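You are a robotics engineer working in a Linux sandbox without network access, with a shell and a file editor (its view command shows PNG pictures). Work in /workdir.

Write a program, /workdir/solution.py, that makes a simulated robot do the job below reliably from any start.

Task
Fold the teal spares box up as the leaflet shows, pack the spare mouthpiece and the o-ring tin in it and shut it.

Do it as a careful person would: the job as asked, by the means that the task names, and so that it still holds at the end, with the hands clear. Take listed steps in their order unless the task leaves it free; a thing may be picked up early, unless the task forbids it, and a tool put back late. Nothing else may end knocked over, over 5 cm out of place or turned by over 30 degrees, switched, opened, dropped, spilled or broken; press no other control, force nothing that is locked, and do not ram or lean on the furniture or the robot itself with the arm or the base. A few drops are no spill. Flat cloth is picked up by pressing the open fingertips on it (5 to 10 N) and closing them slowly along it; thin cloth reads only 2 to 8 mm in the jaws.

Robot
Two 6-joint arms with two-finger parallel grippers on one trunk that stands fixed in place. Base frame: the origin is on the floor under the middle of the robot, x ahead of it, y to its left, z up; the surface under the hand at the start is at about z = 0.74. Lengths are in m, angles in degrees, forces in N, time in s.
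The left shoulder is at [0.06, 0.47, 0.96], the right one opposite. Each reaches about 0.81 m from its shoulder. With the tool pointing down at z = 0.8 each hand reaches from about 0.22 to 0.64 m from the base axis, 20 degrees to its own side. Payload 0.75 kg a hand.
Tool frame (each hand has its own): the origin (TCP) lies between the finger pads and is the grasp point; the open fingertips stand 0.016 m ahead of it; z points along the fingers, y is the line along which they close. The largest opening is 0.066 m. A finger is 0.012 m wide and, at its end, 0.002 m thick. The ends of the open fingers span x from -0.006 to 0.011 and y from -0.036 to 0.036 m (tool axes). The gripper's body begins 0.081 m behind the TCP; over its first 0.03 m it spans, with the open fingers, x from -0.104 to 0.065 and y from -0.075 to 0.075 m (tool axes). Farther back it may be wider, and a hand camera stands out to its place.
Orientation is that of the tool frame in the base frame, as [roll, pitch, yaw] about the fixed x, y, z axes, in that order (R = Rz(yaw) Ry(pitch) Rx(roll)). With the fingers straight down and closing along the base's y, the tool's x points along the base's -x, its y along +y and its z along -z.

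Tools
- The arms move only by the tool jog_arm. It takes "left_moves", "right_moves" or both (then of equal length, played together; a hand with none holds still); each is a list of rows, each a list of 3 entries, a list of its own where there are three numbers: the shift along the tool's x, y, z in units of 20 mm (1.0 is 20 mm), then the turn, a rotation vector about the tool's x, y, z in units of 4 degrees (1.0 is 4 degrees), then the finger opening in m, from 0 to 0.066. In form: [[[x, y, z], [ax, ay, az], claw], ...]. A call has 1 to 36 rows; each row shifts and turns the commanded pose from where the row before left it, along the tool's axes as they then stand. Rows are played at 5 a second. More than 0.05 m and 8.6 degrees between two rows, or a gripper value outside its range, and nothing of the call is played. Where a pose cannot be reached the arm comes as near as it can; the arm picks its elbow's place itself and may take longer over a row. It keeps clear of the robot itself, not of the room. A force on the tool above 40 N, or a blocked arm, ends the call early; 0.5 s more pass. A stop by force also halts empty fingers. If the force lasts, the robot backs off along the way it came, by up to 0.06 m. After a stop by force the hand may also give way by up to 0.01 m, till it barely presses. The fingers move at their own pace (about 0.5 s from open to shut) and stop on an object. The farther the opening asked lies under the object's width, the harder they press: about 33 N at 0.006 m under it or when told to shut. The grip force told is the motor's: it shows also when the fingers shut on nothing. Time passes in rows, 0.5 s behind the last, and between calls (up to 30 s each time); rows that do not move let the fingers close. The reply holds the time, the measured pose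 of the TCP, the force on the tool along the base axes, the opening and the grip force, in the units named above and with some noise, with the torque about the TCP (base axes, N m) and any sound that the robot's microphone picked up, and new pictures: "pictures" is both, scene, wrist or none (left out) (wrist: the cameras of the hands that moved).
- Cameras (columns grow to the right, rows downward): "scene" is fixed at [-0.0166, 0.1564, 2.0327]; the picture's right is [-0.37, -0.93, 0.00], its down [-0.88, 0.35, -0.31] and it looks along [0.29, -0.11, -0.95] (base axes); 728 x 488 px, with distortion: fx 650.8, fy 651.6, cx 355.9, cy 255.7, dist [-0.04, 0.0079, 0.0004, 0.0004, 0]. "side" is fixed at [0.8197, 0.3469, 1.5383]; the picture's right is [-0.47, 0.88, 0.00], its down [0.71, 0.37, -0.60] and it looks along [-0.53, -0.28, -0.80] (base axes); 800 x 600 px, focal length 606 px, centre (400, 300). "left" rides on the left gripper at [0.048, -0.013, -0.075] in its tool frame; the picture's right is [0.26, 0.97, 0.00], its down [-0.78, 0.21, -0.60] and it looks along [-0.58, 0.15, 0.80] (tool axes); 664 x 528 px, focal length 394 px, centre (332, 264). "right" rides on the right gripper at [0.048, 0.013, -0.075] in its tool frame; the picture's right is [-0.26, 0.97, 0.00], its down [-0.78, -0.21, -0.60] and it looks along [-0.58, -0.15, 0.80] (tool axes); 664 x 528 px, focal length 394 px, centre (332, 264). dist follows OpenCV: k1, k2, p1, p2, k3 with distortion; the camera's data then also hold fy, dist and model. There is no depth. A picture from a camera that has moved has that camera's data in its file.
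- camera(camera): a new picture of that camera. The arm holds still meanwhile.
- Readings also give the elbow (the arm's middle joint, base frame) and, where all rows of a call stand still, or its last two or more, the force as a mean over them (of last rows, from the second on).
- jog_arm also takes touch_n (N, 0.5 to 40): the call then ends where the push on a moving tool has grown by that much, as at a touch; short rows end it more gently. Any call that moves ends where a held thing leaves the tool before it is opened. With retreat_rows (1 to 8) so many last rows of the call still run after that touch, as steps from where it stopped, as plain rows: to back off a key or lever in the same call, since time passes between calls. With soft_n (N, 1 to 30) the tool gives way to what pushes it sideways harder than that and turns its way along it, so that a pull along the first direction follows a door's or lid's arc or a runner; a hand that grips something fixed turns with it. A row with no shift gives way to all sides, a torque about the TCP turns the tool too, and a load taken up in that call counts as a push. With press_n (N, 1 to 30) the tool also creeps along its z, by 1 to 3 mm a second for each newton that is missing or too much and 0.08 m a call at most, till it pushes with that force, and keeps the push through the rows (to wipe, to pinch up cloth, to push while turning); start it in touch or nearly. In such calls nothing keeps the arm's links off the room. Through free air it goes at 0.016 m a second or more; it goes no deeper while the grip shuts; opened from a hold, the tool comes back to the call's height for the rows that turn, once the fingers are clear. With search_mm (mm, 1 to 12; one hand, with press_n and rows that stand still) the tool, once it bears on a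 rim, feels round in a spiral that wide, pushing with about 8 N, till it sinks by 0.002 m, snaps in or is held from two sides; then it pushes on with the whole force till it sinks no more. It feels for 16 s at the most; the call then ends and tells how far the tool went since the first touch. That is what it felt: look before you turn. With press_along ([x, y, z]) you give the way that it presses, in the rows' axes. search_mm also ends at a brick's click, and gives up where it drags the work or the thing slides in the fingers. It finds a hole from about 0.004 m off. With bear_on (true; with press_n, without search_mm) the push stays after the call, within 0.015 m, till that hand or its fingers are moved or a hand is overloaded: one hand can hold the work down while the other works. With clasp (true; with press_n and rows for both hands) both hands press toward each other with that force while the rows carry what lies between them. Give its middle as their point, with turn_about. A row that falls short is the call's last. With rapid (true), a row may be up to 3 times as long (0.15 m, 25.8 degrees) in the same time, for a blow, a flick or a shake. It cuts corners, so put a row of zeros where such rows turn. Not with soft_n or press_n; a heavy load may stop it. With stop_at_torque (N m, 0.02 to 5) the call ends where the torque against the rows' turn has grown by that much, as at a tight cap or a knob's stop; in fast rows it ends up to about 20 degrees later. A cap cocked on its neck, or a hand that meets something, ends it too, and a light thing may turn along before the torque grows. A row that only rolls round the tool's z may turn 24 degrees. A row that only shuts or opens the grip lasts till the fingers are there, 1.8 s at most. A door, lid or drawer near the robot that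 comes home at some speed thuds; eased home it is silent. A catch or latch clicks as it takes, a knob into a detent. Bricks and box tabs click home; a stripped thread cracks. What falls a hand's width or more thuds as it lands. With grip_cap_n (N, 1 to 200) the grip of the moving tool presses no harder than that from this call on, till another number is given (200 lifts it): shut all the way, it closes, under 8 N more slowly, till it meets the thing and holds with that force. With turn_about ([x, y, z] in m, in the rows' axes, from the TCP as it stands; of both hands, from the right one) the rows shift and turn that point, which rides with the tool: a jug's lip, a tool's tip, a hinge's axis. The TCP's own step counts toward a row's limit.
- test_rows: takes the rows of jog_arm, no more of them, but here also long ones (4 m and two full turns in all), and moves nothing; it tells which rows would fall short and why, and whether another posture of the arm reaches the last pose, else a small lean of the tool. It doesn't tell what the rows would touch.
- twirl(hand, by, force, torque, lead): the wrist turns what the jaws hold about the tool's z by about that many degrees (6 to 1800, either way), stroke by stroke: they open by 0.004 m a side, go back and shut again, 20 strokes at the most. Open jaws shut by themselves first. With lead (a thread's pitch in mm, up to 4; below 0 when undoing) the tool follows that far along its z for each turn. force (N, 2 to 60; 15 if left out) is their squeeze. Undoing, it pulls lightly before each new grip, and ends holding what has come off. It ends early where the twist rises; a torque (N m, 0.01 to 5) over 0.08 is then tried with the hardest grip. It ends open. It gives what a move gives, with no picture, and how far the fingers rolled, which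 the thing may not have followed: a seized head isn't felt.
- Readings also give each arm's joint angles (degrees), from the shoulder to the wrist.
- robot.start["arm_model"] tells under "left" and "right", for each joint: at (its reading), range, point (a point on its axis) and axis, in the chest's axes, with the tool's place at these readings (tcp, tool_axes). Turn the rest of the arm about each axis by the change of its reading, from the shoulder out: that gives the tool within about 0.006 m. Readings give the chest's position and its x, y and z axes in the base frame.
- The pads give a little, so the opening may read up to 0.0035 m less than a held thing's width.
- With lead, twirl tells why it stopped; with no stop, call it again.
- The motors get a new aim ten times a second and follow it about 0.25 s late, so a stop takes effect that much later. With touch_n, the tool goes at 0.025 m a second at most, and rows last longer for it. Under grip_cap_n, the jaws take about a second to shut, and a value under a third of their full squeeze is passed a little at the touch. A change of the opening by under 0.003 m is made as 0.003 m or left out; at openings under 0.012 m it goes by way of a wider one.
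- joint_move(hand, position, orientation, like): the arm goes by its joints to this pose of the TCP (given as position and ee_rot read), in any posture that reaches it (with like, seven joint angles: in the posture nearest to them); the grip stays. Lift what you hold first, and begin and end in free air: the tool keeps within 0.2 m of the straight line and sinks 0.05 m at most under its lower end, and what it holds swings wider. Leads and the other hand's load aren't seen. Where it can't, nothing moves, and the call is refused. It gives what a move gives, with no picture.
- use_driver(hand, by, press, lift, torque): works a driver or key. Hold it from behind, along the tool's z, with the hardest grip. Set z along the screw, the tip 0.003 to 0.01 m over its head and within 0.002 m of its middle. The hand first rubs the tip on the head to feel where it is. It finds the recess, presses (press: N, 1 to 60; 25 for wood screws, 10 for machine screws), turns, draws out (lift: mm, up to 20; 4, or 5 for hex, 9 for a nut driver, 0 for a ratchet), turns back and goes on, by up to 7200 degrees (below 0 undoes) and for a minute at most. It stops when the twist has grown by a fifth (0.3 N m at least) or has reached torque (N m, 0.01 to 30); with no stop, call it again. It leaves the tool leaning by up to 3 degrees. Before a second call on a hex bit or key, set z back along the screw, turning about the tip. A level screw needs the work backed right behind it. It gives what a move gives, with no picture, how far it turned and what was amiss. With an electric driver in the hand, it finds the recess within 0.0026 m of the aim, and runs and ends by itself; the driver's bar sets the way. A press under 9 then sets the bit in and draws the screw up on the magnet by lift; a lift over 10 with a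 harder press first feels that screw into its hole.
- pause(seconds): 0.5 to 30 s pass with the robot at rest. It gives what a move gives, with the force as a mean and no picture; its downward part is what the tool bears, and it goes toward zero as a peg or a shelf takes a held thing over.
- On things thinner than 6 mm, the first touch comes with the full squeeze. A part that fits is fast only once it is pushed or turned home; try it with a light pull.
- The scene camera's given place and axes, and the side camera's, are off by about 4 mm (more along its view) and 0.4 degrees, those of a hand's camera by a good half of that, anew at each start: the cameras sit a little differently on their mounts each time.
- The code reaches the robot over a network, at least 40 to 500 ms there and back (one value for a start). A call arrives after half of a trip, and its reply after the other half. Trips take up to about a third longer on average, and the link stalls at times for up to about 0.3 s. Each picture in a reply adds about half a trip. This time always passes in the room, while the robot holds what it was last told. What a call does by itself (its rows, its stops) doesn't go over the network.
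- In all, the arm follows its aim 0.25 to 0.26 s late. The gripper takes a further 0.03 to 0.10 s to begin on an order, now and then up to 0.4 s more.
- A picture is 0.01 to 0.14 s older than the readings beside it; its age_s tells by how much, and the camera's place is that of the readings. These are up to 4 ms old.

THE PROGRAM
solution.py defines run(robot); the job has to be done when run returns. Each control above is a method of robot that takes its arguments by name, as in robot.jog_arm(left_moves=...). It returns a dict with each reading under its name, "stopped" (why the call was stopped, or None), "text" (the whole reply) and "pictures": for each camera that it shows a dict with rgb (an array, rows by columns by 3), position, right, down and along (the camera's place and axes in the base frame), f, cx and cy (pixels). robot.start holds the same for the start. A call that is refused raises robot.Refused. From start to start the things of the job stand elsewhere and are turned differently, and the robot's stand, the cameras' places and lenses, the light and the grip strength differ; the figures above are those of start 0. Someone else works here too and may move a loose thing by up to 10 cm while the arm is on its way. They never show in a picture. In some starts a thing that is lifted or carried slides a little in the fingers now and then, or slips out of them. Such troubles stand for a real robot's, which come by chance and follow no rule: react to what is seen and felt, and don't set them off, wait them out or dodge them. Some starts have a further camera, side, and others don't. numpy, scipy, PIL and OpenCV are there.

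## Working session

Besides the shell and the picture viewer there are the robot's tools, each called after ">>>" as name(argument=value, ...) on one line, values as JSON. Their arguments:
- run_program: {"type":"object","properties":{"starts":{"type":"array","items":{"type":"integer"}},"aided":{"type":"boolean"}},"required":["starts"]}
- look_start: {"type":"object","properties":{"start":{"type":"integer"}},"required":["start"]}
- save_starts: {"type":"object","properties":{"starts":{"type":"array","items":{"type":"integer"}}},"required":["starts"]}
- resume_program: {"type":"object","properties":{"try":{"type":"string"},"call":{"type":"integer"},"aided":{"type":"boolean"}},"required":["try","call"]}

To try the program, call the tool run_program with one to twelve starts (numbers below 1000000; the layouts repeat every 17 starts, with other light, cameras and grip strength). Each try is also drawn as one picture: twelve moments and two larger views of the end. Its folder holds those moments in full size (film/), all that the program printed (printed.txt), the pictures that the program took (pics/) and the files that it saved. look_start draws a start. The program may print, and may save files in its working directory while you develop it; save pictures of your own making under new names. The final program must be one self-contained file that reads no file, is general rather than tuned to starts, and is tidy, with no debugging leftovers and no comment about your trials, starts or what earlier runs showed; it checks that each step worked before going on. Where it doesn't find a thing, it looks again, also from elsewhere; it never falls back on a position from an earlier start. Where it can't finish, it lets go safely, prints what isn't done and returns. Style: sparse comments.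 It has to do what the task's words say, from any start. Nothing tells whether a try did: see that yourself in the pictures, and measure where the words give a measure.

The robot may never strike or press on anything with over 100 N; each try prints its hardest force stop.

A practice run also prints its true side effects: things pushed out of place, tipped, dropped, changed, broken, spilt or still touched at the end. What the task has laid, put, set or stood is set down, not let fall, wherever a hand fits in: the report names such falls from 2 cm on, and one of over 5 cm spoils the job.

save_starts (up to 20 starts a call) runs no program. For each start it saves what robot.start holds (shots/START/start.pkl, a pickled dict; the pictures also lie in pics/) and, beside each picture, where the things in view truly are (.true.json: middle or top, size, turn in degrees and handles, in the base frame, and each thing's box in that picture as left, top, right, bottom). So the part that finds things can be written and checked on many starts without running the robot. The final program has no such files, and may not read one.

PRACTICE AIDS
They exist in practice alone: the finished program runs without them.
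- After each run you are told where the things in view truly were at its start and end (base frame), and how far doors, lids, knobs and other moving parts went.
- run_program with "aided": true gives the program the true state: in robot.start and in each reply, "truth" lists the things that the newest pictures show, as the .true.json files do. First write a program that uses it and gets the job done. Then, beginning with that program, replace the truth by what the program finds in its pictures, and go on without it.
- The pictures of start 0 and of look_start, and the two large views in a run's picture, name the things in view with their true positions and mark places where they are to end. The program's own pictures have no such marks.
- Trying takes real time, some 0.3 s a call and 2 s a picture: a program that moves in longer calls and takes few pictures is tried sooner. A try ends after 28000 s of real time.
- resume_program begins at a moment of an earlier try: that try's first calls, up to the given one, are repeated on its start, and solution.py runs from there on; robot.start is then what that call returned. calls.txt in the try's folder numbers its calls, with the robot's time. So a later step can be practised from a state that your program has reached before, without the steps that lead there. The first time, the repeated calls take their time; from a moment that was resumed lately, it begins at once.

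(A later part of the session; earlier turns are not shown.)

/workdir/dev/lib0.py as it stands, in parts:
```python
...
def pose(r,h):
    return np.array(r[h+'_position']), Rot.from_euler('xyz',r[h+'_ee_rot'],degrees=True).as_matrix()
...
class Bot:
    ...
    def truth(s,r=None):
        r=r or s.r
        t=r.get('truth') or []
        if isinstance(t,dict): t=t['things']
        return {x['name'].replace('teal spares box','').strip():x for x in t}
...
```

View /workdir/tmp/a.png

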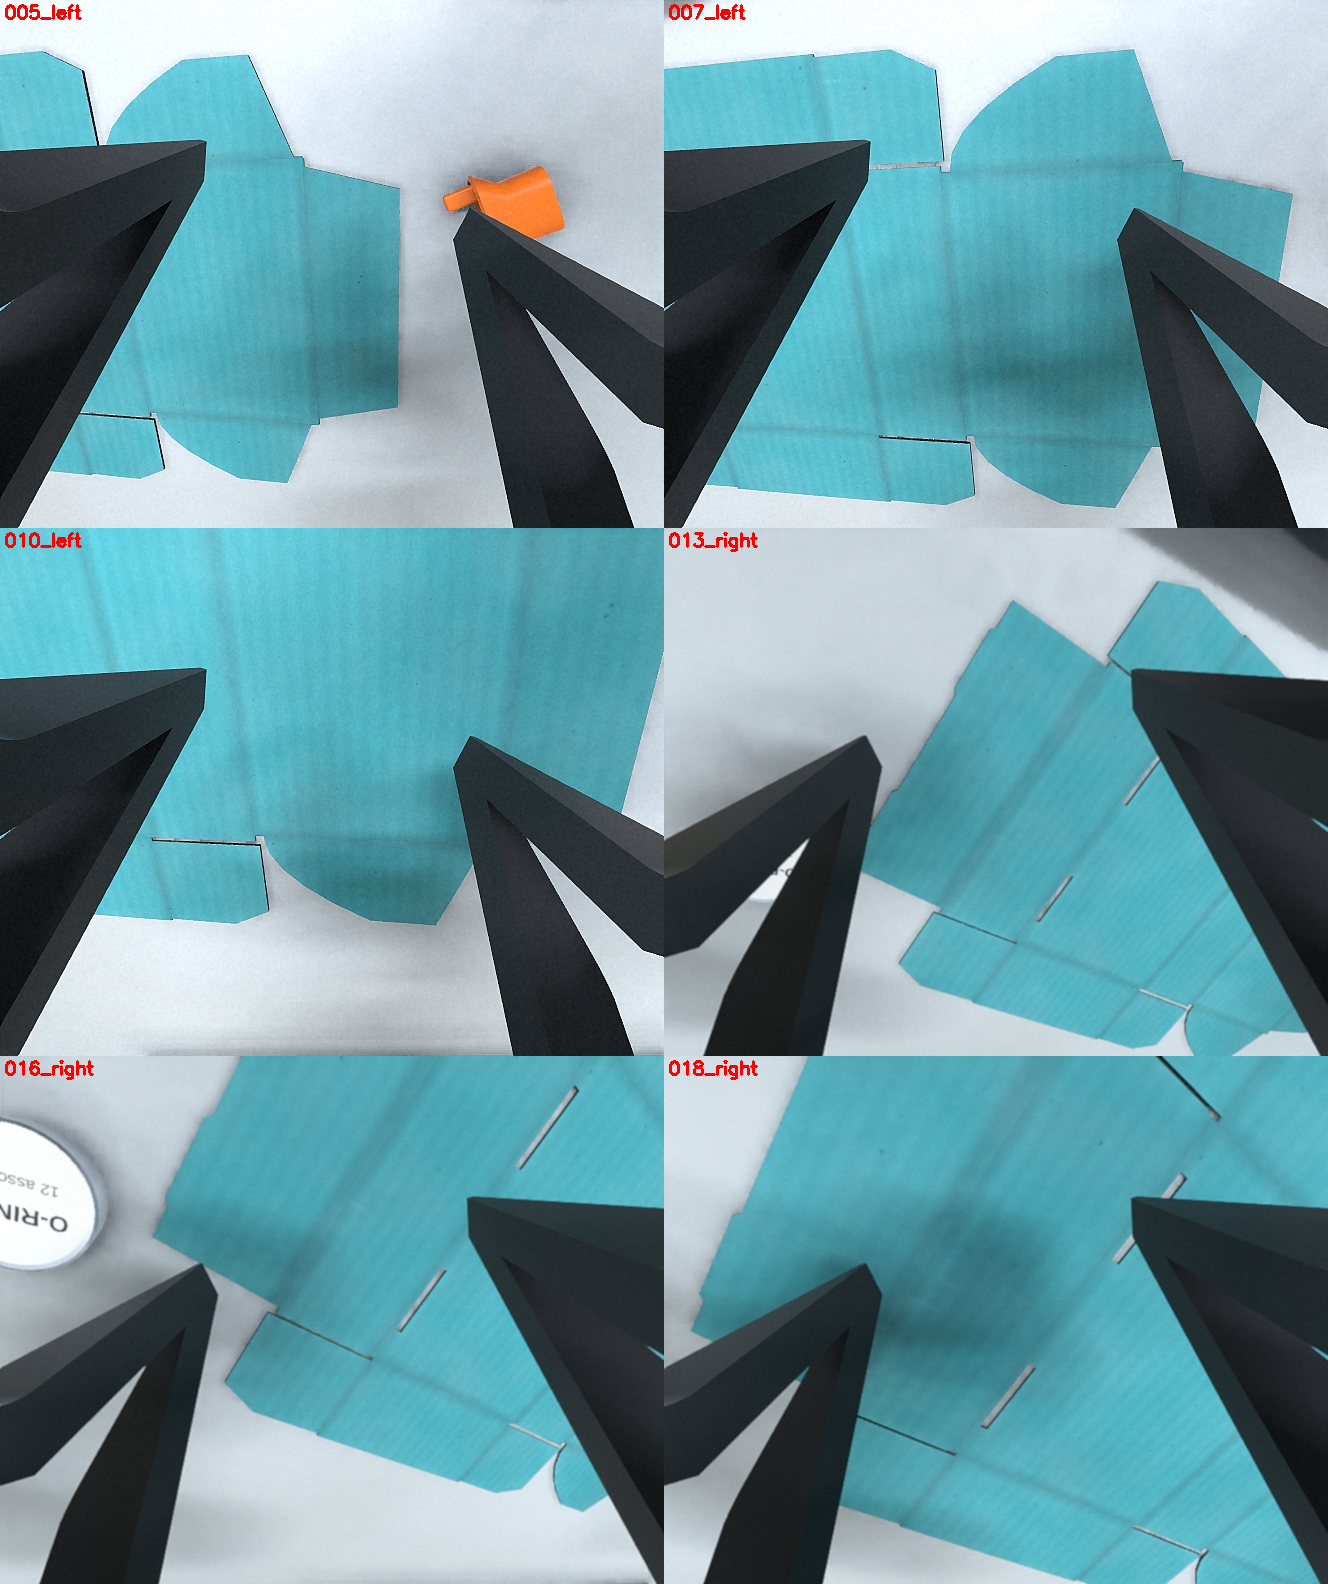

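View /workdir/tmp/b.png

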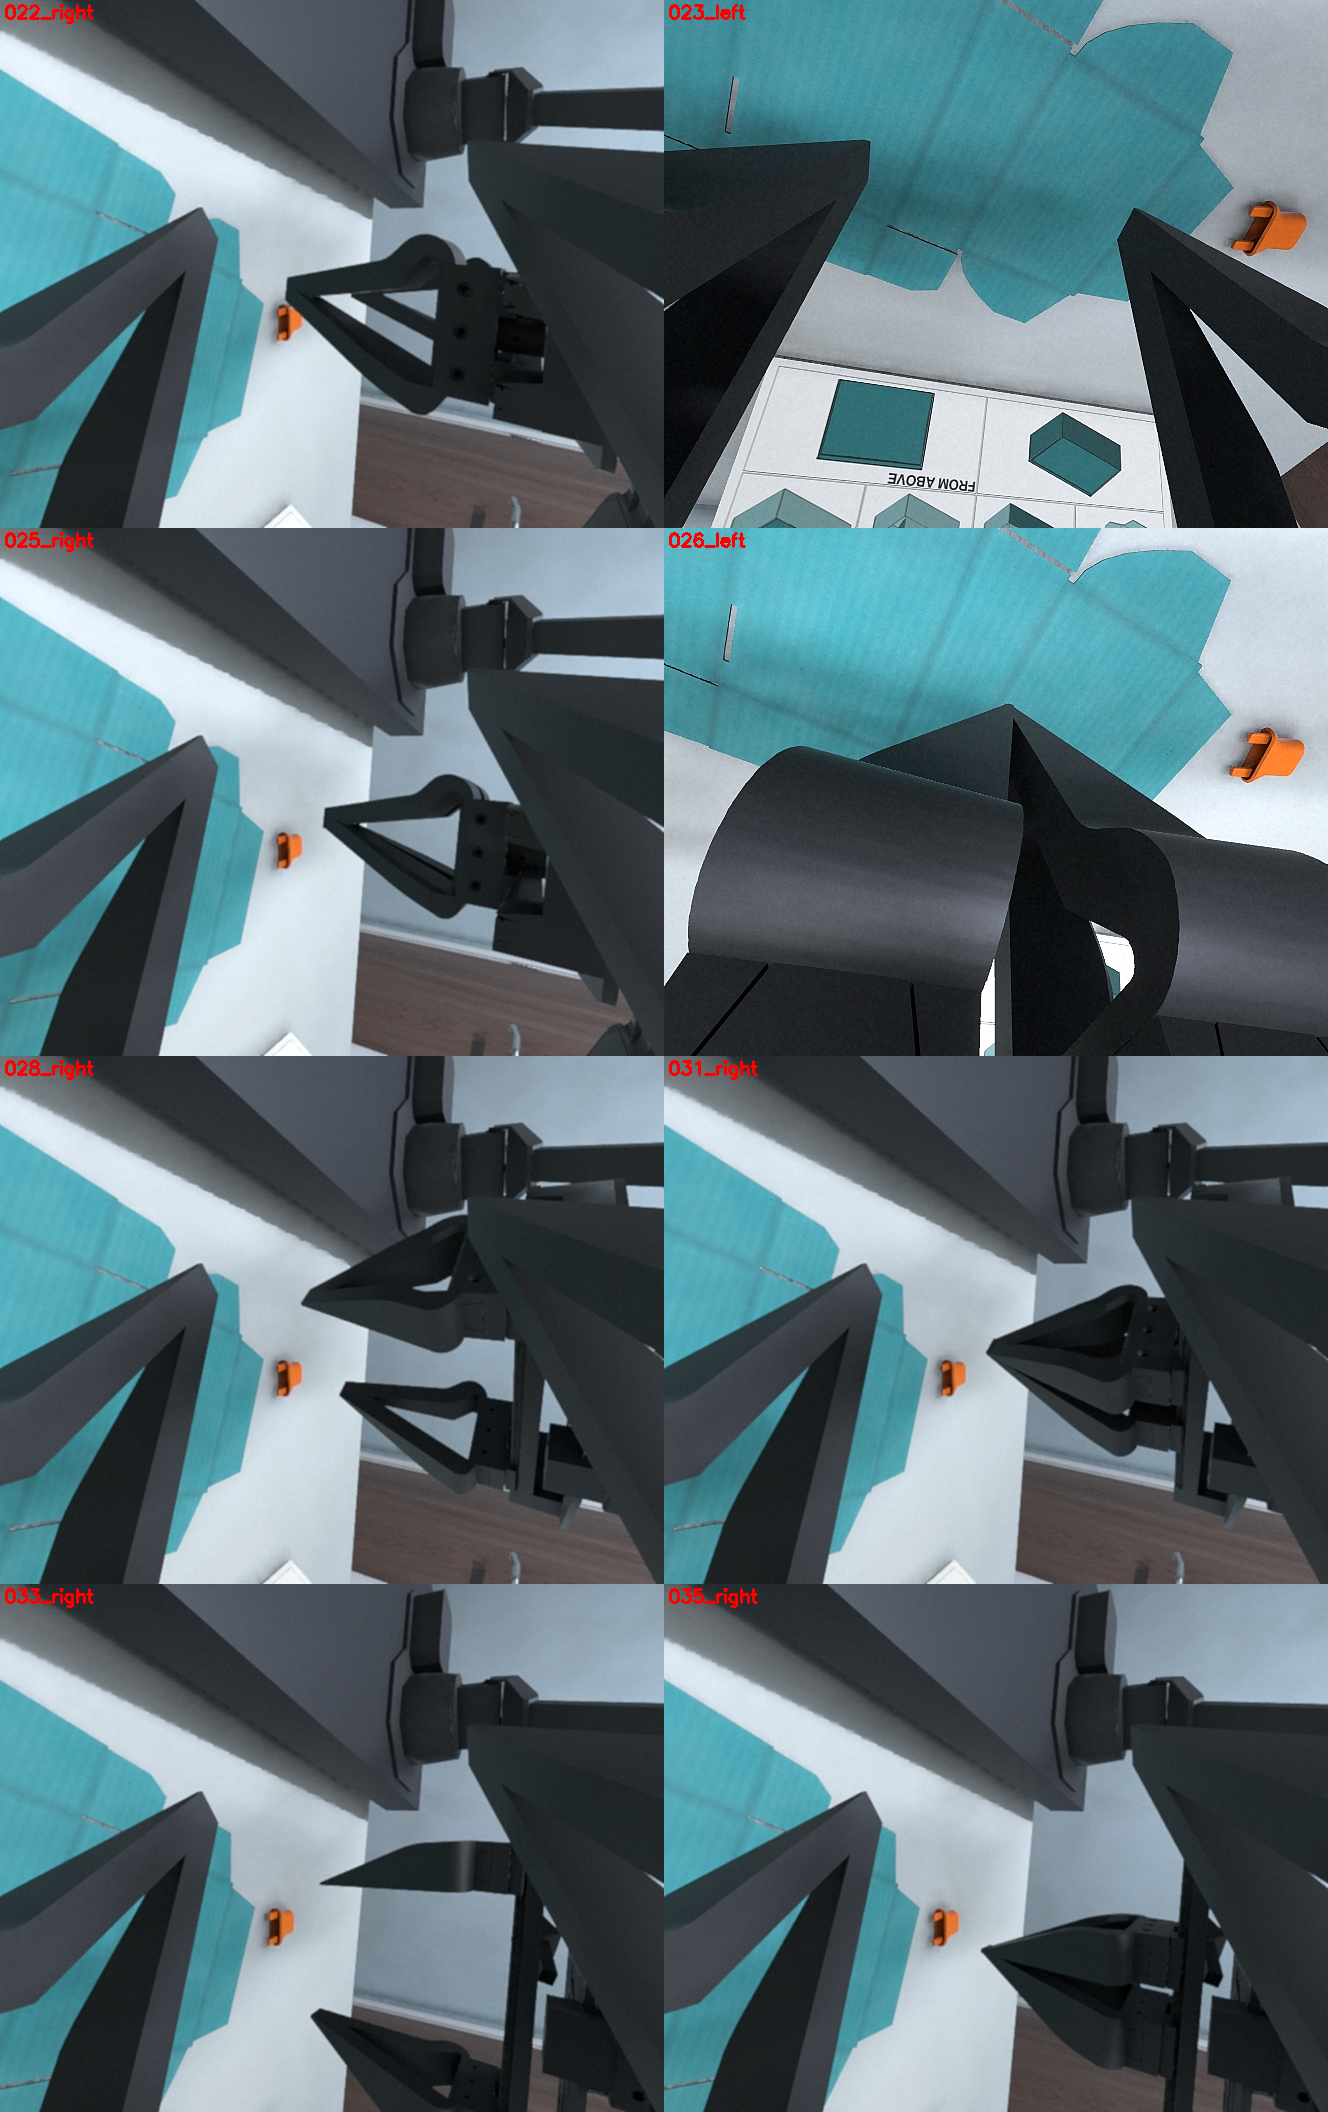

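```bash
cd /workdir; cat > tmp/v.py <<'E'
import sys,json,pickle,numpy as np,cv2
from scipy.spatial.transform import Rotation as Rot
np.set_printoptions(precision=4, suppress=True, linewidth=200)
def load(f):
    c=json.load(open(f+'.json')); c={k:(np.array(v) if isinstance(v,list) else v) for k,v in c.items()}
    c['rgb']=cv2.imread(f+'.png')[:,:,::-1].copy(); return c
def camR(c): return np.c_[c['right'],c['down'],c['along']]
def project(c,P):
    q=(np.asarray(P,float)-c['position'])@camR(c)
    x=q[...,0]/q[...,2];y=q[...,1]/q[...,2]
    if 'dist' in c:
        k1,k2,p1,p2,k3=c['dist'];r2=x*x+y*y;k=1+r2*(k1+r2*(k2+r2*k3))
        x,y=x*k+2*p1*x*y+p2*(r2+2*x*x),y*k+p1*(r2+2*y*y)+2*p2*x*y
    return np.stack([c['f']*x+c['cx'],c.get('fy',c['f'])*y+c['cy']],-1)
def rectify(c,O,R,ur,vr,res,w=0.0015):
    u=np.arange(ur[0],ur[1],res);v=np.arange(vr[0],vr[1],res)
    V,U=np.meshgrid(v,u)
    P=O+np.stack([U,V,U*0+w],-1)@R.T
    p=project(c,P).astype(np.float32)-0.5
    return cv2.remap(c['rgb'],p[...,0],p[...,1],cv2.INTER_CUBIC)
E
cat > tmp/r1.py <<'E'
exec(open('tmp/v.py').read())
O=np.array([0.359,-0.0305,0.74]);R=Rot.from_euler('z',-12.33,degrees=True).as_matrix()
ims=[]
for n in('002_scene','003_side','007_left','013_right'):
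    im=rectify(load('runs/003_start0/pics/'+n),O,R,(-0.16,0.16),(-0.2,0.3),0.0007)[:,:,::-1].copy()
    for u in(-135,-81,81,135): cv2.line(im,(0,int((u+160)/.7)),(999,int((u+160)/.7)),(0,0,255),1)
    for v in(-171.7,-113.7,-59.6,59.6,113.7,225.5,271.5): cv2.line(im,(int((v+200)/.7),0),(int((v+200)/.7),999),(0,0,255),1)
    ims.append(im)
cv2.imwrite('tmp/a.png',np.vstack([np.hstack(ims[:2]),np.hstack(ims[2:])]))
E
python3 tmp/r1.py
```

```text
(no output)
```

View /workdir/tmp/a.png

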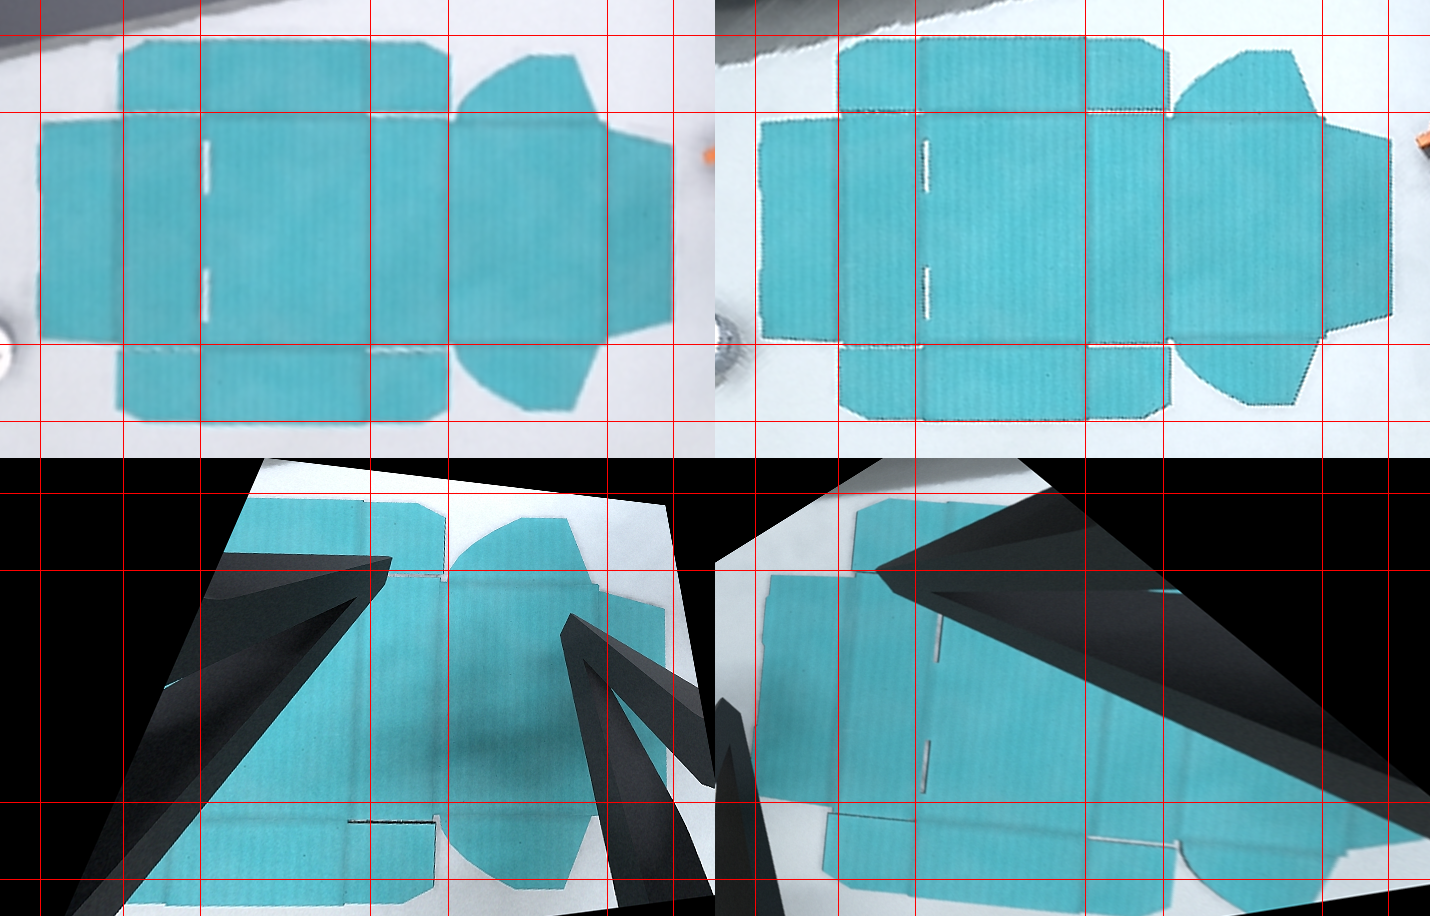

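```bash
cd /workdir; cat > tmp/fit1.py <<'E'
exec(open('tmp/v.py').read())
from scipy.optimize import least_squares
from scipy.ndimage import map_coordinates
# half outline (u>0), from the inner wall's end to the flap's end
V0=np.array([(0,-170.3),(27,-170.3),(27,-172),(63,-172),(63,-170.3),(76,-170.3),(78,-118),
 (82.5,-116),(122,-116),(133,-99),(133,-58),(134.5,-58),(134.5,58),(133,58),(133,99),(122,116),(82.5,116),
 (79,117),(90,121),(102,131),(113,146),(124,169),(124,202),(78,221),(73,226),(62,272),(0,272),
 (27,-57.5),(63,-57.5),(63,-53.5),(27,-53.5)],float)
E=[(i,i+1) for i in list(range(0,6))+list(range(7,16))+list(range(17,23))+[24,25]]+[(28,27),(29,28),(30,29),(27,30)]
O=np.array([0.359,-0.0305,0.74]);R=Rot.from_euler('z',-12.33,degrees=True).as_matrix()
L=pickle.load(open('runs/003_start0/log.pkl','rb'))
cams=[]
for r in L:
    for n,c in r['pictures'].items():
        c=dict(c);c['n']=n
        if n in('left','right'):
            c['tcp']=np.array(r[n+'_position']); c['Rt']=Rot.from_euler('xyz',r[n+'_ee_rot'],degrees=True).as_matrix();c['q']=r[n+'_joint angles']
        cams.append(c)
cams=[cams[i] for i in (0,1,2,3,4,5,6,7,9)]
def moved(c,x):
    c=dict(c);Q=Rot.from_rotvec(x[3:]).as_matrix();p=c.get('tcp',c['position'])
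    c['position']=p+Q@(c['position']-p)+x[:3]
    for k in('right','down','along'): c[k]=Q@c[k]
    return c
def world(uv): return O+np.c_[uv/1000,np.full(len(uv),0.0012)]@R.T
for c in cams:
    f=c['rgb'].astype(float); c['t']=((f[...,1]+f[...,2])/2-f[...,0]); c['l']=f.mean(2); c['r']=f[...,0]
X=np.zeros((len(cams),6));V=V0.copy()
for it,rad in enumerate((40,30,20,12,8,5,4,3,3)):
    obs=[]
    for ci,c0 in enumerate(cams):
        c=moved(c0,X[ci]); rr=min(rad,8) if ci<2 else rad
        for a,b in E:
            n=max(1,int(np.linalg.norm(V[a]-V[b])/4))
            if np.linalg.norm(V[a]-V[b])<5 or (a>=27 and (it<5 or ci<2)): continue
            for s in(1,-1):
                t=(np.arange(n)+.5)/n; S=np.array([s,1])
                uv=(V[a]+np.outer(t,V[b]-V[a]))*S
                d=(V[b]-V[a]);nn=np.array([d[1],-d[0]])*S;nn/=np.linalg.norm(nn)
                p=project(c,world(uv));pd=project(c,world(uv+d*S*0.01))-p;pn=project(c,world(uv+nn))-p
                N=np.c_[pd[:,1],-pd[:,0]];N/=np.linalg.norm(N,axis=1)[:,None];N*=np.sign((N*pn).sum(1))[:,None]
                k=np.arange(-rr-2,rr+2.1,0.5)
                for j in range(n):
                    q=p[j]+np.outer(k,N[j])-0.5
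                    if q.min()<0 or q[:,0].max()>c['t'].shape[1]-1 or q[:,1].max()>c['t'].shape[0]-1: continue
                    T=map_coordinates(c['t'],q[:,::-1].T,order=1);Lm=map_coordinates(c['l'],q[:,::-1].T,order=1)
                    g=T[:-8]-T[8:]; g[(Lm[8:]<100)|(T[8:]>30)]=0
                    i=g.argmax()
                    if g[i]<40: continue
                    w=np.clip(T[i:i+8]-T[i+1:i+9],0,None);e=(w*(k[i:i+8]+.25)).sum()/w.sum()
                    obs.append((ci,a,b,t[j],s,*(p[j]+e*N[j]),*N[j]))
    o=np.array(obs);I=o[:,:3].astype(int)
    def res(z):
        X=z[:len(cams)*6].reshape(-1,6);Vv=z[len(cams)*6:].reshape(-1,2)
        uv=Vv[I[:,1]]+o[:,3:4]*(Vv[I[:,2]]-Vv[I[:,1]]);uv[:,0]*=o[:,4];P=world(uv);r=np.zeros(len(o))
        for ci,c in enumerate(cams):
            m=I[:,0]==ci;r[m]=((project(moved(c,X[ci]),P[m])-o[m,5:7])*o[m,7:9]).sum(1)
        return np.r_[r,(X[:2]/[.004,.004,.004,.007,.007,.007]).ravel(),(X[2:]/[.02,.02,.02,.1,.1,.1]).ravel(),(Vv-V0).ravel()*(5 if it<4 else .2),(Vv[11,0]+Vv[12,0]-2*134.9)*50,(Vv[26,1]-271.7)*50]
    s=least_squares(res,np.r_[X.ravel(),V.ravel()],loss='soft_l1',f_scale=max(.5,rad/6),x_scale='jac',max_nfev=25)
    X=s.x[:len(cams)*6].reshape(-1,6);V=s.x[len(cams)*6:].reshape(-1,2)
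    print(it,len(o),np.median(abs(s.fun[:len(o)])))
print(np.round(V,1).tolist())
for c,x in zip(cams,X): print(c['n'],np.round(x[:3]*1000,1),np.round(np.degrees(x[3:]),2),'tool',np.round(np.degrees(c['Rt'].T@x[3:]),2) if 'Rt' in c else '',c.get('q'))
ims=[rectify(moved(cams[i],X[i]),O,R,ur,vr,0.0002)[:,:,::-1] for i,ur,vr in((3,(-.14,-.06),(.05,.28)),(4,(.06,.14),(.05,.28)),(6,(0.02,.14),(-.18,.05)))]
cv2.imwrite('tmp/a.png',np.vstack([i[:,:1149] for i in ims]))
pickle.dump([moved(c,x) for c,x in zip(cams,X)],open('tmp/cams.pkl','wb'))
E
time python3 tmp/fit1.py
```

```text
Traceback (most recent call last):
  File "/workdir/tmp/fit1.py", line 17, in <module>
    c['tcp']=np.array(r[n+'_position']); c['Rt']=Rot.from_euler('xyz',r[n+'_ee_rot'],degrees=True).as_matrix();c['q']=r[n+'_joint angles']
                      ~^^^^^^^^^^^^^^^
KeyError: 'left_position'

real	0m0.353s
user	0m0.459s
sys	0m0.069s
```

View /workdir/tmp/a.png

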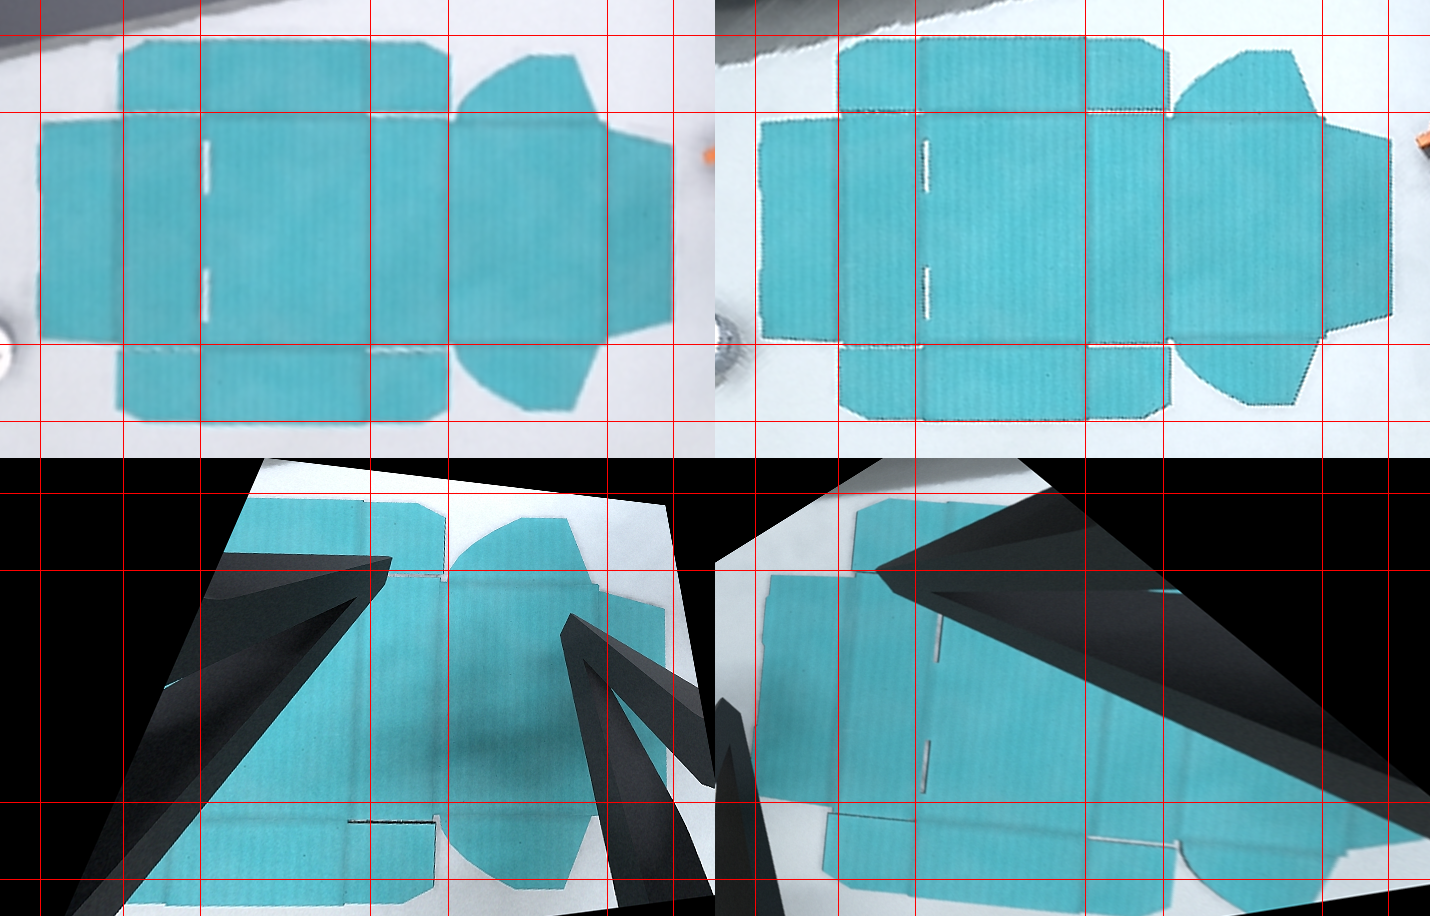

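```bash
cd /workdir; python3 - <<'E'
exec(open('tmp/v.py').read())
L=pickle.load(open('runs/003_start0/log.pkl','rb'))
print(L[3].keys(),L[3]['text'])
for s in (0,1,2,3,5,9):
    d=pickle.load(open(f'shots/{s}/start.pkl','rb'))
    for h in('left','right'):
        c=d['pictures'][h];Rt=Rot.from_euler('xyz',d[h+'_ee_rot'],degrees=True).as_matrix()
        print(s,h,Rt.T@(c['position']-d[h+'_position']),(Rt.T@camR(c)).T.ravel(),c['f'],c['cx'],c['cy'],c['rgb'].shape,c.get('dist'))
    print([(k,d['pictures'][k]['f'],d['pictures'][k].get('dist'),d['pictures'][k]['position'],d['pictures'][k]['rgb'].shape) for k in('scene','side')], d['arm_model']['left']['point'][1],d['chest position'])
E
python3 - <<'E'
s=open('/workdir/tmp/fit1.py').read()
s=s.replace("c['tcp']=np.array(r[n+'_position']); c['Rt']=Rot.from_euler('xyz',r[n+'_ee_rot'],degrees=True).as_matrix();c['q']=r[n+'_joint angles']","d=pickle.load(open('shots/0/start.pkl','rb'));c0=d['pictures'][n];R0=Rot.from_euler('xyz',d[n+'_ee_rot'],degrees=True).as_matrix();c['Rt']=camR(c)@camR(c0).T@R0;c['tcp']=c['position']-c['Rt']@R0.T@(c0['position']-d[n+'_position'])")
open('/workdir/tmp/fit1.py','w').write(s)
E
time python3 tmp/fit1.py
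```

```text
dict_keys(['stopped', 'text', 'taken', 'truth', 'pictures', 'cmd']) taken
0 left [ 0.0469 -0.0126 -0.0744] [ 0.2548  0.9669 -0.0014 -0.7762  0.2036 -0.5968 -0.5768  0.1531  0.8025] 394.2 332.0 264.0 (528, 664, 3) None
0 right [ 0.0474  0.012  -0.0755] [-0.2575  0.9663 -0.0014 -0.7762 -0.2076 -0.5954 -0.5756 -0.1522  0.8034] 394.2 332.0 264.0 (528, 664, 3) None
[('scene', 650.8, array([-0.04  ,  0.0079,  0.0004,  0.0004,  0.    ]), array([-0.0166,  0.1564,  2.0327]), (488, 728, 3)), ('side', 606.5, None, array([0.8197, 0.3469, 1.5383]), (600, 800, 3))] [0.06, 0.47, 0.0] [0.0001, -0.0002, 0.9599]
1 left [ 0.0478 -0.0112 -0.0744] [ 0.2574  0.9663  0.0007 -0.7743  0.2067 -0.5981 -0.5781  0.1534  0.8013] 394.2 332.0 264.0 (528, 664, 3) None
1 right [ 0.0471  0.0129 -0.0758] [-0.2555  0.9668 -0.0004 -0.7748 -0.2051 -0.598  -0.5783 -0.1525  0.8015] 394.2 332.0 264.0 (528, 664, 3) None
[('scene', 420.8, array([-0.04  ,  0.0079,  0.0004,  0.0004,  0.    ]), array([ 0.1609, -0.0139,  1.7162]), (488, 728, 3)), ('side', 640.9, None, array([0.7704, 0.4365, 1.4536]), (600, 800, 3))] [0.06, 0.47, 0.0] [-0.0002, 0.0001, 0.96]
2 left [ 0.0464 -0.0131 -0.0746] [ 0.2563  0.9667  0.0005 -0.7758  0.2059 -0.5964 -0.5766  0.1526  0.8026] 394.2 332.0 264.0 (528, 664, 3) None
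2 right [ 0.0481  0.0118 -0.0761] [-0.2549  0.967   0.0012 -0.7761 -0.2038 -0.5968 -0.5768 -0.1531  0.8025] 394.2 332.0 264.0 (528, 664, 3) None
[('scene', 441.9, array([-0.04  ,  0.0079,  0.0004,  0.0004,  0.    ]), array([0.1458, 0.3156, 1.7132]), (488, 728, 3)), ('side', 631.3, None, array([ 0.758 , -0.3597,  1.3982]), (600, 800, 3))] [0.06, 0.47, 0.0] [0.0, 0.0001, 0.9601]
3 left [ 0.0492 -0.0125 -0.0744] [ 0.254   0.9672  0.0001 -0.7756  0.2037 -0.5974 -0.5778  0.1517  0.8019] 394.2 332.0 264.0 (528, 664, 3) None
3 right [ 0.0479  0.0134 -0.0762] [-0.2573  0.9663 -0.0009 -0.7754 -0.2069 -0.5966 -0.5767 -0.1527  0.8025] 394.2 332.0 264.0 (528, 664, 3) None
[('scene', 474.7, array([-0.04  ,  0.0079,  0.0004,  0.0004,  0.    ]), array([ 0.1884, -0.0878,  1.7341]), (488, 728, 3)), ('side', 740.1, None, array([0.6177, 0.6536, 1.4196]), (600, 800, 3))] [0.06, 0.47, 0.0] [0.0003, -0.0001, 0.9598]
5 left [ 0.0475 -0.0116 -0.0745] [ 0.2561  0.9667 -0.0005 -0.7765  0.2054 -0.5958 -0.5758  0.1528  0.8032] 394.2 332.0 264.0 (528, 664, 3) None
5 right [ 0.0469  0.013  -0.0758] [-0.2564  0.9666  0.0008 -0.7759 -0.2054 -0.5965 -0.5764 -0.1536  0.8026] 394.2 332.0 264.0 (528, 664, 3) None
[('scene', 616.0, array([-0.04  ,  0.0079,  0.0004,  0.0004,  0.    ]), array([0.0718, 0.0317, 1.7027]), (488, 728, 3)), ('side', 735.0, None, array([0.7926, 0.2621, 1.5774]), (600, 800, 3))] [0.06, 0.47, 0.0] [0.0001, 0.0002, 0.96]
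9 left [ 0.0484 -0.0134 -0.0745] [ 0.2577  0.9662  0.0012 -0.7748  0.2074 -0.5973 -0.5773  0.1529  0.8021] 394.2 332.0 264.0 (528, 664, 3) None
9 right [ 0.0484  0.0128 -0.0756] [-0.2546  0.967   0.0006 -0.7754 -0.2038 -0.5977 -0.5779 -0.1527  0.8017] 394.2 332.0 264.0 (528, 664, 3) None
[('scene', 627.9, array([-0.04  ,  0.0079,  0.0004,  0.0004,  0.    ]), array([0.0616, 0.0495, 1.7053]), (488, 728, 3)), ('side', 717.7, None, array([ 0.6387, -0.5401,  1.3524]), (600, 800, 3))] [0.06, 0.47, 0.0] [0.0001, -0.0003, 0.96]
0 1501 0.29356660872327595
1 1501 0.16476973738730635
2 1597 0.128853847427318
3 1632 0.10885801161844298
4 1655 0.08108121280905833
5 1780 0.05977664801385145
6 1790 0.05307671732785671
7 1799 0.05284863241187508
8 1799 0.05227173900531497
[[-0.0, -171.5], [27.0, -171.5], [27.0, -173.4], [63.0, -173.4], [63.0, -171.5], [75.7, -171.5], [78.6, -118.0], [82.5, -117.8], [123.5, -117.8], [133.6, -97.5], [133.4, -58.0], [135.0, -58.1], [134.8, 57.9], [133.4, 58.0], [133.5, 95.4], [123.5, 115.4], [82.5, 115.4], [78.8, 118.1], [87.9, 120.2], [100.4, 130.0], [112.9, 147.3], [124.3, 169.4], [124.3, 202.0], [77.8, 220.6], [73.0, 226.0], [61.4, 271.7], [-0.0, 271.7], [27.0, -57.6], [63.0, -57.6], [63.0, -53.9], [27.0, -53.8]]
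scene [-1.6  0.1  2.8] [-0.01  0.09  0.23] tool  None
side [ 3.7 -2.8  5.8] [ 0.02 -0.05 -0.27] tool  None
left [0.4 2.3 0.4] [0.82 3.04 1.1 ] tool [ 1.23  2.71 -1.5 ] None
left [1.5 4.3 0.2] [1.37 2.81 0.94] tool [ 0.67  2.82 -1.49] None
left [ 0.8  4.2 -0.7] [1.1  2.89 0.98] tool [ 0.77  2.77 -1.49] None
right [ 0.2 -3.  -4.9] [-1.12 -0.53  5.11] tool [ 2.11  1.68 -4.51] None
right [-0.4 -1.5 -5.3] [-1.47 -0.68  5.05] tool [ 2.01  1.76 -4.58] None
right [ 1.  -2.  -4.4] [-1.45 -0.61  5.08] tool [ 2.24  1.22 -4.66] None
left [ 4.7  7.9 -2.7] [1.9  2.08 1.4 ] tool [-1.89  2.09 -1.39] None
real	0m6.578s
user	0m11.328s
sys	0m0.327s
```

```bash
cd /workdir
python3 - <<'E'
exec(open('tmp/v.py').read())
a=cv2.imread('runs/003_start0/pics/007_left.png');b=cv2.imread('runs/003_start0/pics/026_left.png');c=cv2.imread('runs/003_start0/pics/033_right.png');d=cv2.imread('runs/003_start0/pics/025_right.png')
def z(im,x,y,w,k):
    o=cv2.resize(im[y:y+w,x:x+w],None,fx=k,fy=k,interpolation=cv2.INTER_CUBIC); return (255*(o/255.)**0.55).astype(np.uint8)
cv2.imwrite('tmp/a.png',np.vstack([np.hstack([z(a,140,125,100,4),z(a,430,195,100,4),z(b,300,160,100,4)]),np.hstack([z(c,310,160,200,2),z(d,310,210,200,2),z(cv2.imread('runs/003_start0/pics/035_right.png'),310,270,200,2)])]))
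E
```

```text
(no output)
```

View /workdir/tmp/a.png

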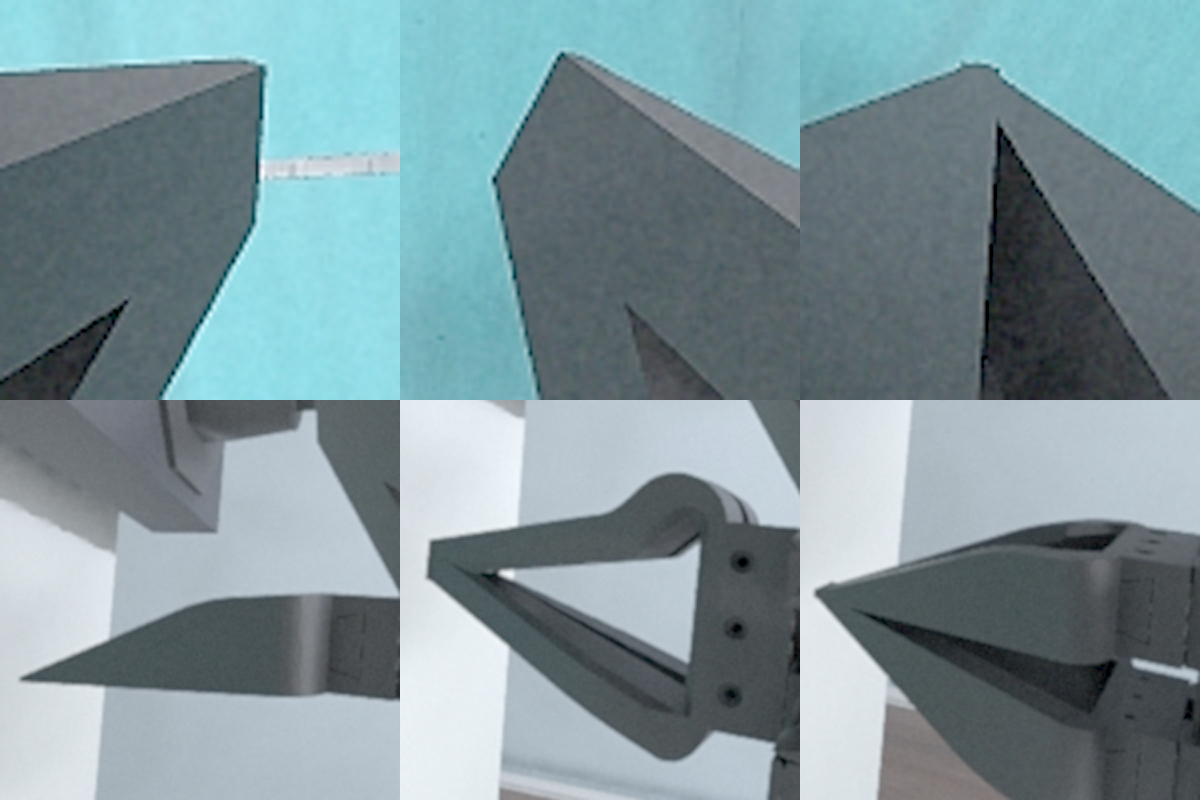

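```bash
cd /workdir; python3 - <<'E'
exec(open('tmp/v.py').read())
d=pickle.load(open('shots/0/start.pkl','rb'))
h='left';c=d['pictures'][h];Rt=Rot.from_euler('xyz',d[h+'_ee_rot'],degrees=True).as_matrix()
C=np.array([0.0477,-0.0125,-0.0748]);M=Rt.T@camR(c)
def ray(px): return M@np.array([(px[0]-332)/394.2,(px[1]-264)/394.2,1])
def aty(px,y): r=ray(px); return np.round((C+r*(y-C[1])/r[1])*1000,1)
def atz(px,z): r=ray(px); return np.round((C+r*(z-C[2])/r[2])*1000,1)
A1=(140+265/4,125+65/4);A2=(140+255/4,125+222/4);B1=(430+165/4,195+52/4);B2=(430+94/4,195+179/4)
for p,y in((A1,-.033),(A2,-.033),(B1,.033),(B2,.033),((0,528),-.033),((514,528),.033),((664,345),.033),((0,218),-.033)): print(p,aty(p,y),atz(p,0.016))
print('closed',atz((300+200/4,160+70/4),0.016),atz((300+165/4,160+65/4),0.016))
# distance independent: triangulate A1,B1 symmetric
for a,b in((A1,B1),(A2,B2)):
    ra,rb=ray(a),ray(b)
    for z in (0.012,0.016,0.02): print(z,atz(a,z),atz(b,z))
# side view 025_right : closed left hand, project on the plane y=0 of left tool
cr=load('runs/003_start0/pics/025_right');cl=load('runs/003_start0/pics/026_left')
Rl=camR(cl)@M.T;pl=cl['position']-Rl@C
def back(c,px,p,R,ax,val):
    r=R.T@camR(c)@np.array([(px[0]-332)/394.2,(px[1]-264)/394.2,1]);o=R.T@(c['position']-p)
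    return (o+r*(val-o[ax])/r[ax])*1000
pts=[(31,141),(29,177),(215,112),(280,74),(320,100),(310,335),(270,359),(220,325),(400,130),(400,345)]
for (x,y),yy in zip(pts,(0,0,-.018,-.018,-.018,-.018,-.018,-.018,-.018,-.018)): print((x,y),np.round(back(cr,(310+x/2,210+y/2),pl,Rl,1,yy)-back(cr,(310+15,210+79.5),pl,Rl,1,0)+[2.5,0,16],1))
E
```

```text
(206.25, 141.25) [  8.7 -33.   17.8] [  9.5 -32.6  16. ]
(203.75, 180.5) [ -1.9 -33.   18.3] [ -0.7 -32.5  16. ]
(471.25, 208.0) [10.9 33.  11.8] [ 9.1 35.2 16. ]
(453.5, 239.75) [ 1.  33.  12.2] [-1.1 35.  16. ]
(0, 528) [ -3.5 -33.  -59. ] [-247.  -130.5   16. ]
(514, 528) [-12.8  33.  -49.9] [-173.3  153.6   16. ]
(664, 345) [ 24.2  33.  -44.2] [-22.1 122.5  16. ]
(0, 218) [ 26.7 -33.  -48.7] [-25.2 -83.7  16. ]
closed [ 9.3  2.3 16. ] [ 9.1  0.2 16. ]
0.012 [ 11.1 -31.7  12. ] [10.8 33.1 12. ]
0.016 [  9.5 -32.6  16. ] [ 9.1 35.2 16. ]
0.02 [  7.8 -33.5  20. ] [ 7.4 37.3 20. ]
0.012 [  1.4 -31.6  12. ] [ 1.1 32.9 12. ]
0.016 [ -0.7 -32.5  16. ] [-1.1 35.  16. ]
0.02 [ -2.8 -33.4  20. ] [-3.2 37.1 20. ]
(31, 141) [ 6.9  0.  15.8]
(29, 177) [-1.9  0.  16.2]
(215, 112) [ 14.1 -18.  -33.8]
(280, 74) [ 21.3 -18.  -46.1]
(320, 100) [ 16.4 -18.  -53.3]
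(310, 335) [-27.2 -18.  -51.7]
(270, 359) [-32.6 -18.  -44.5]
(220, 325) [-27.4 -18.  -35. ]
(400, 130) [ 11.1 -18.  -66.8]
(400, 345) [-27.  -18.  -66.9]
```

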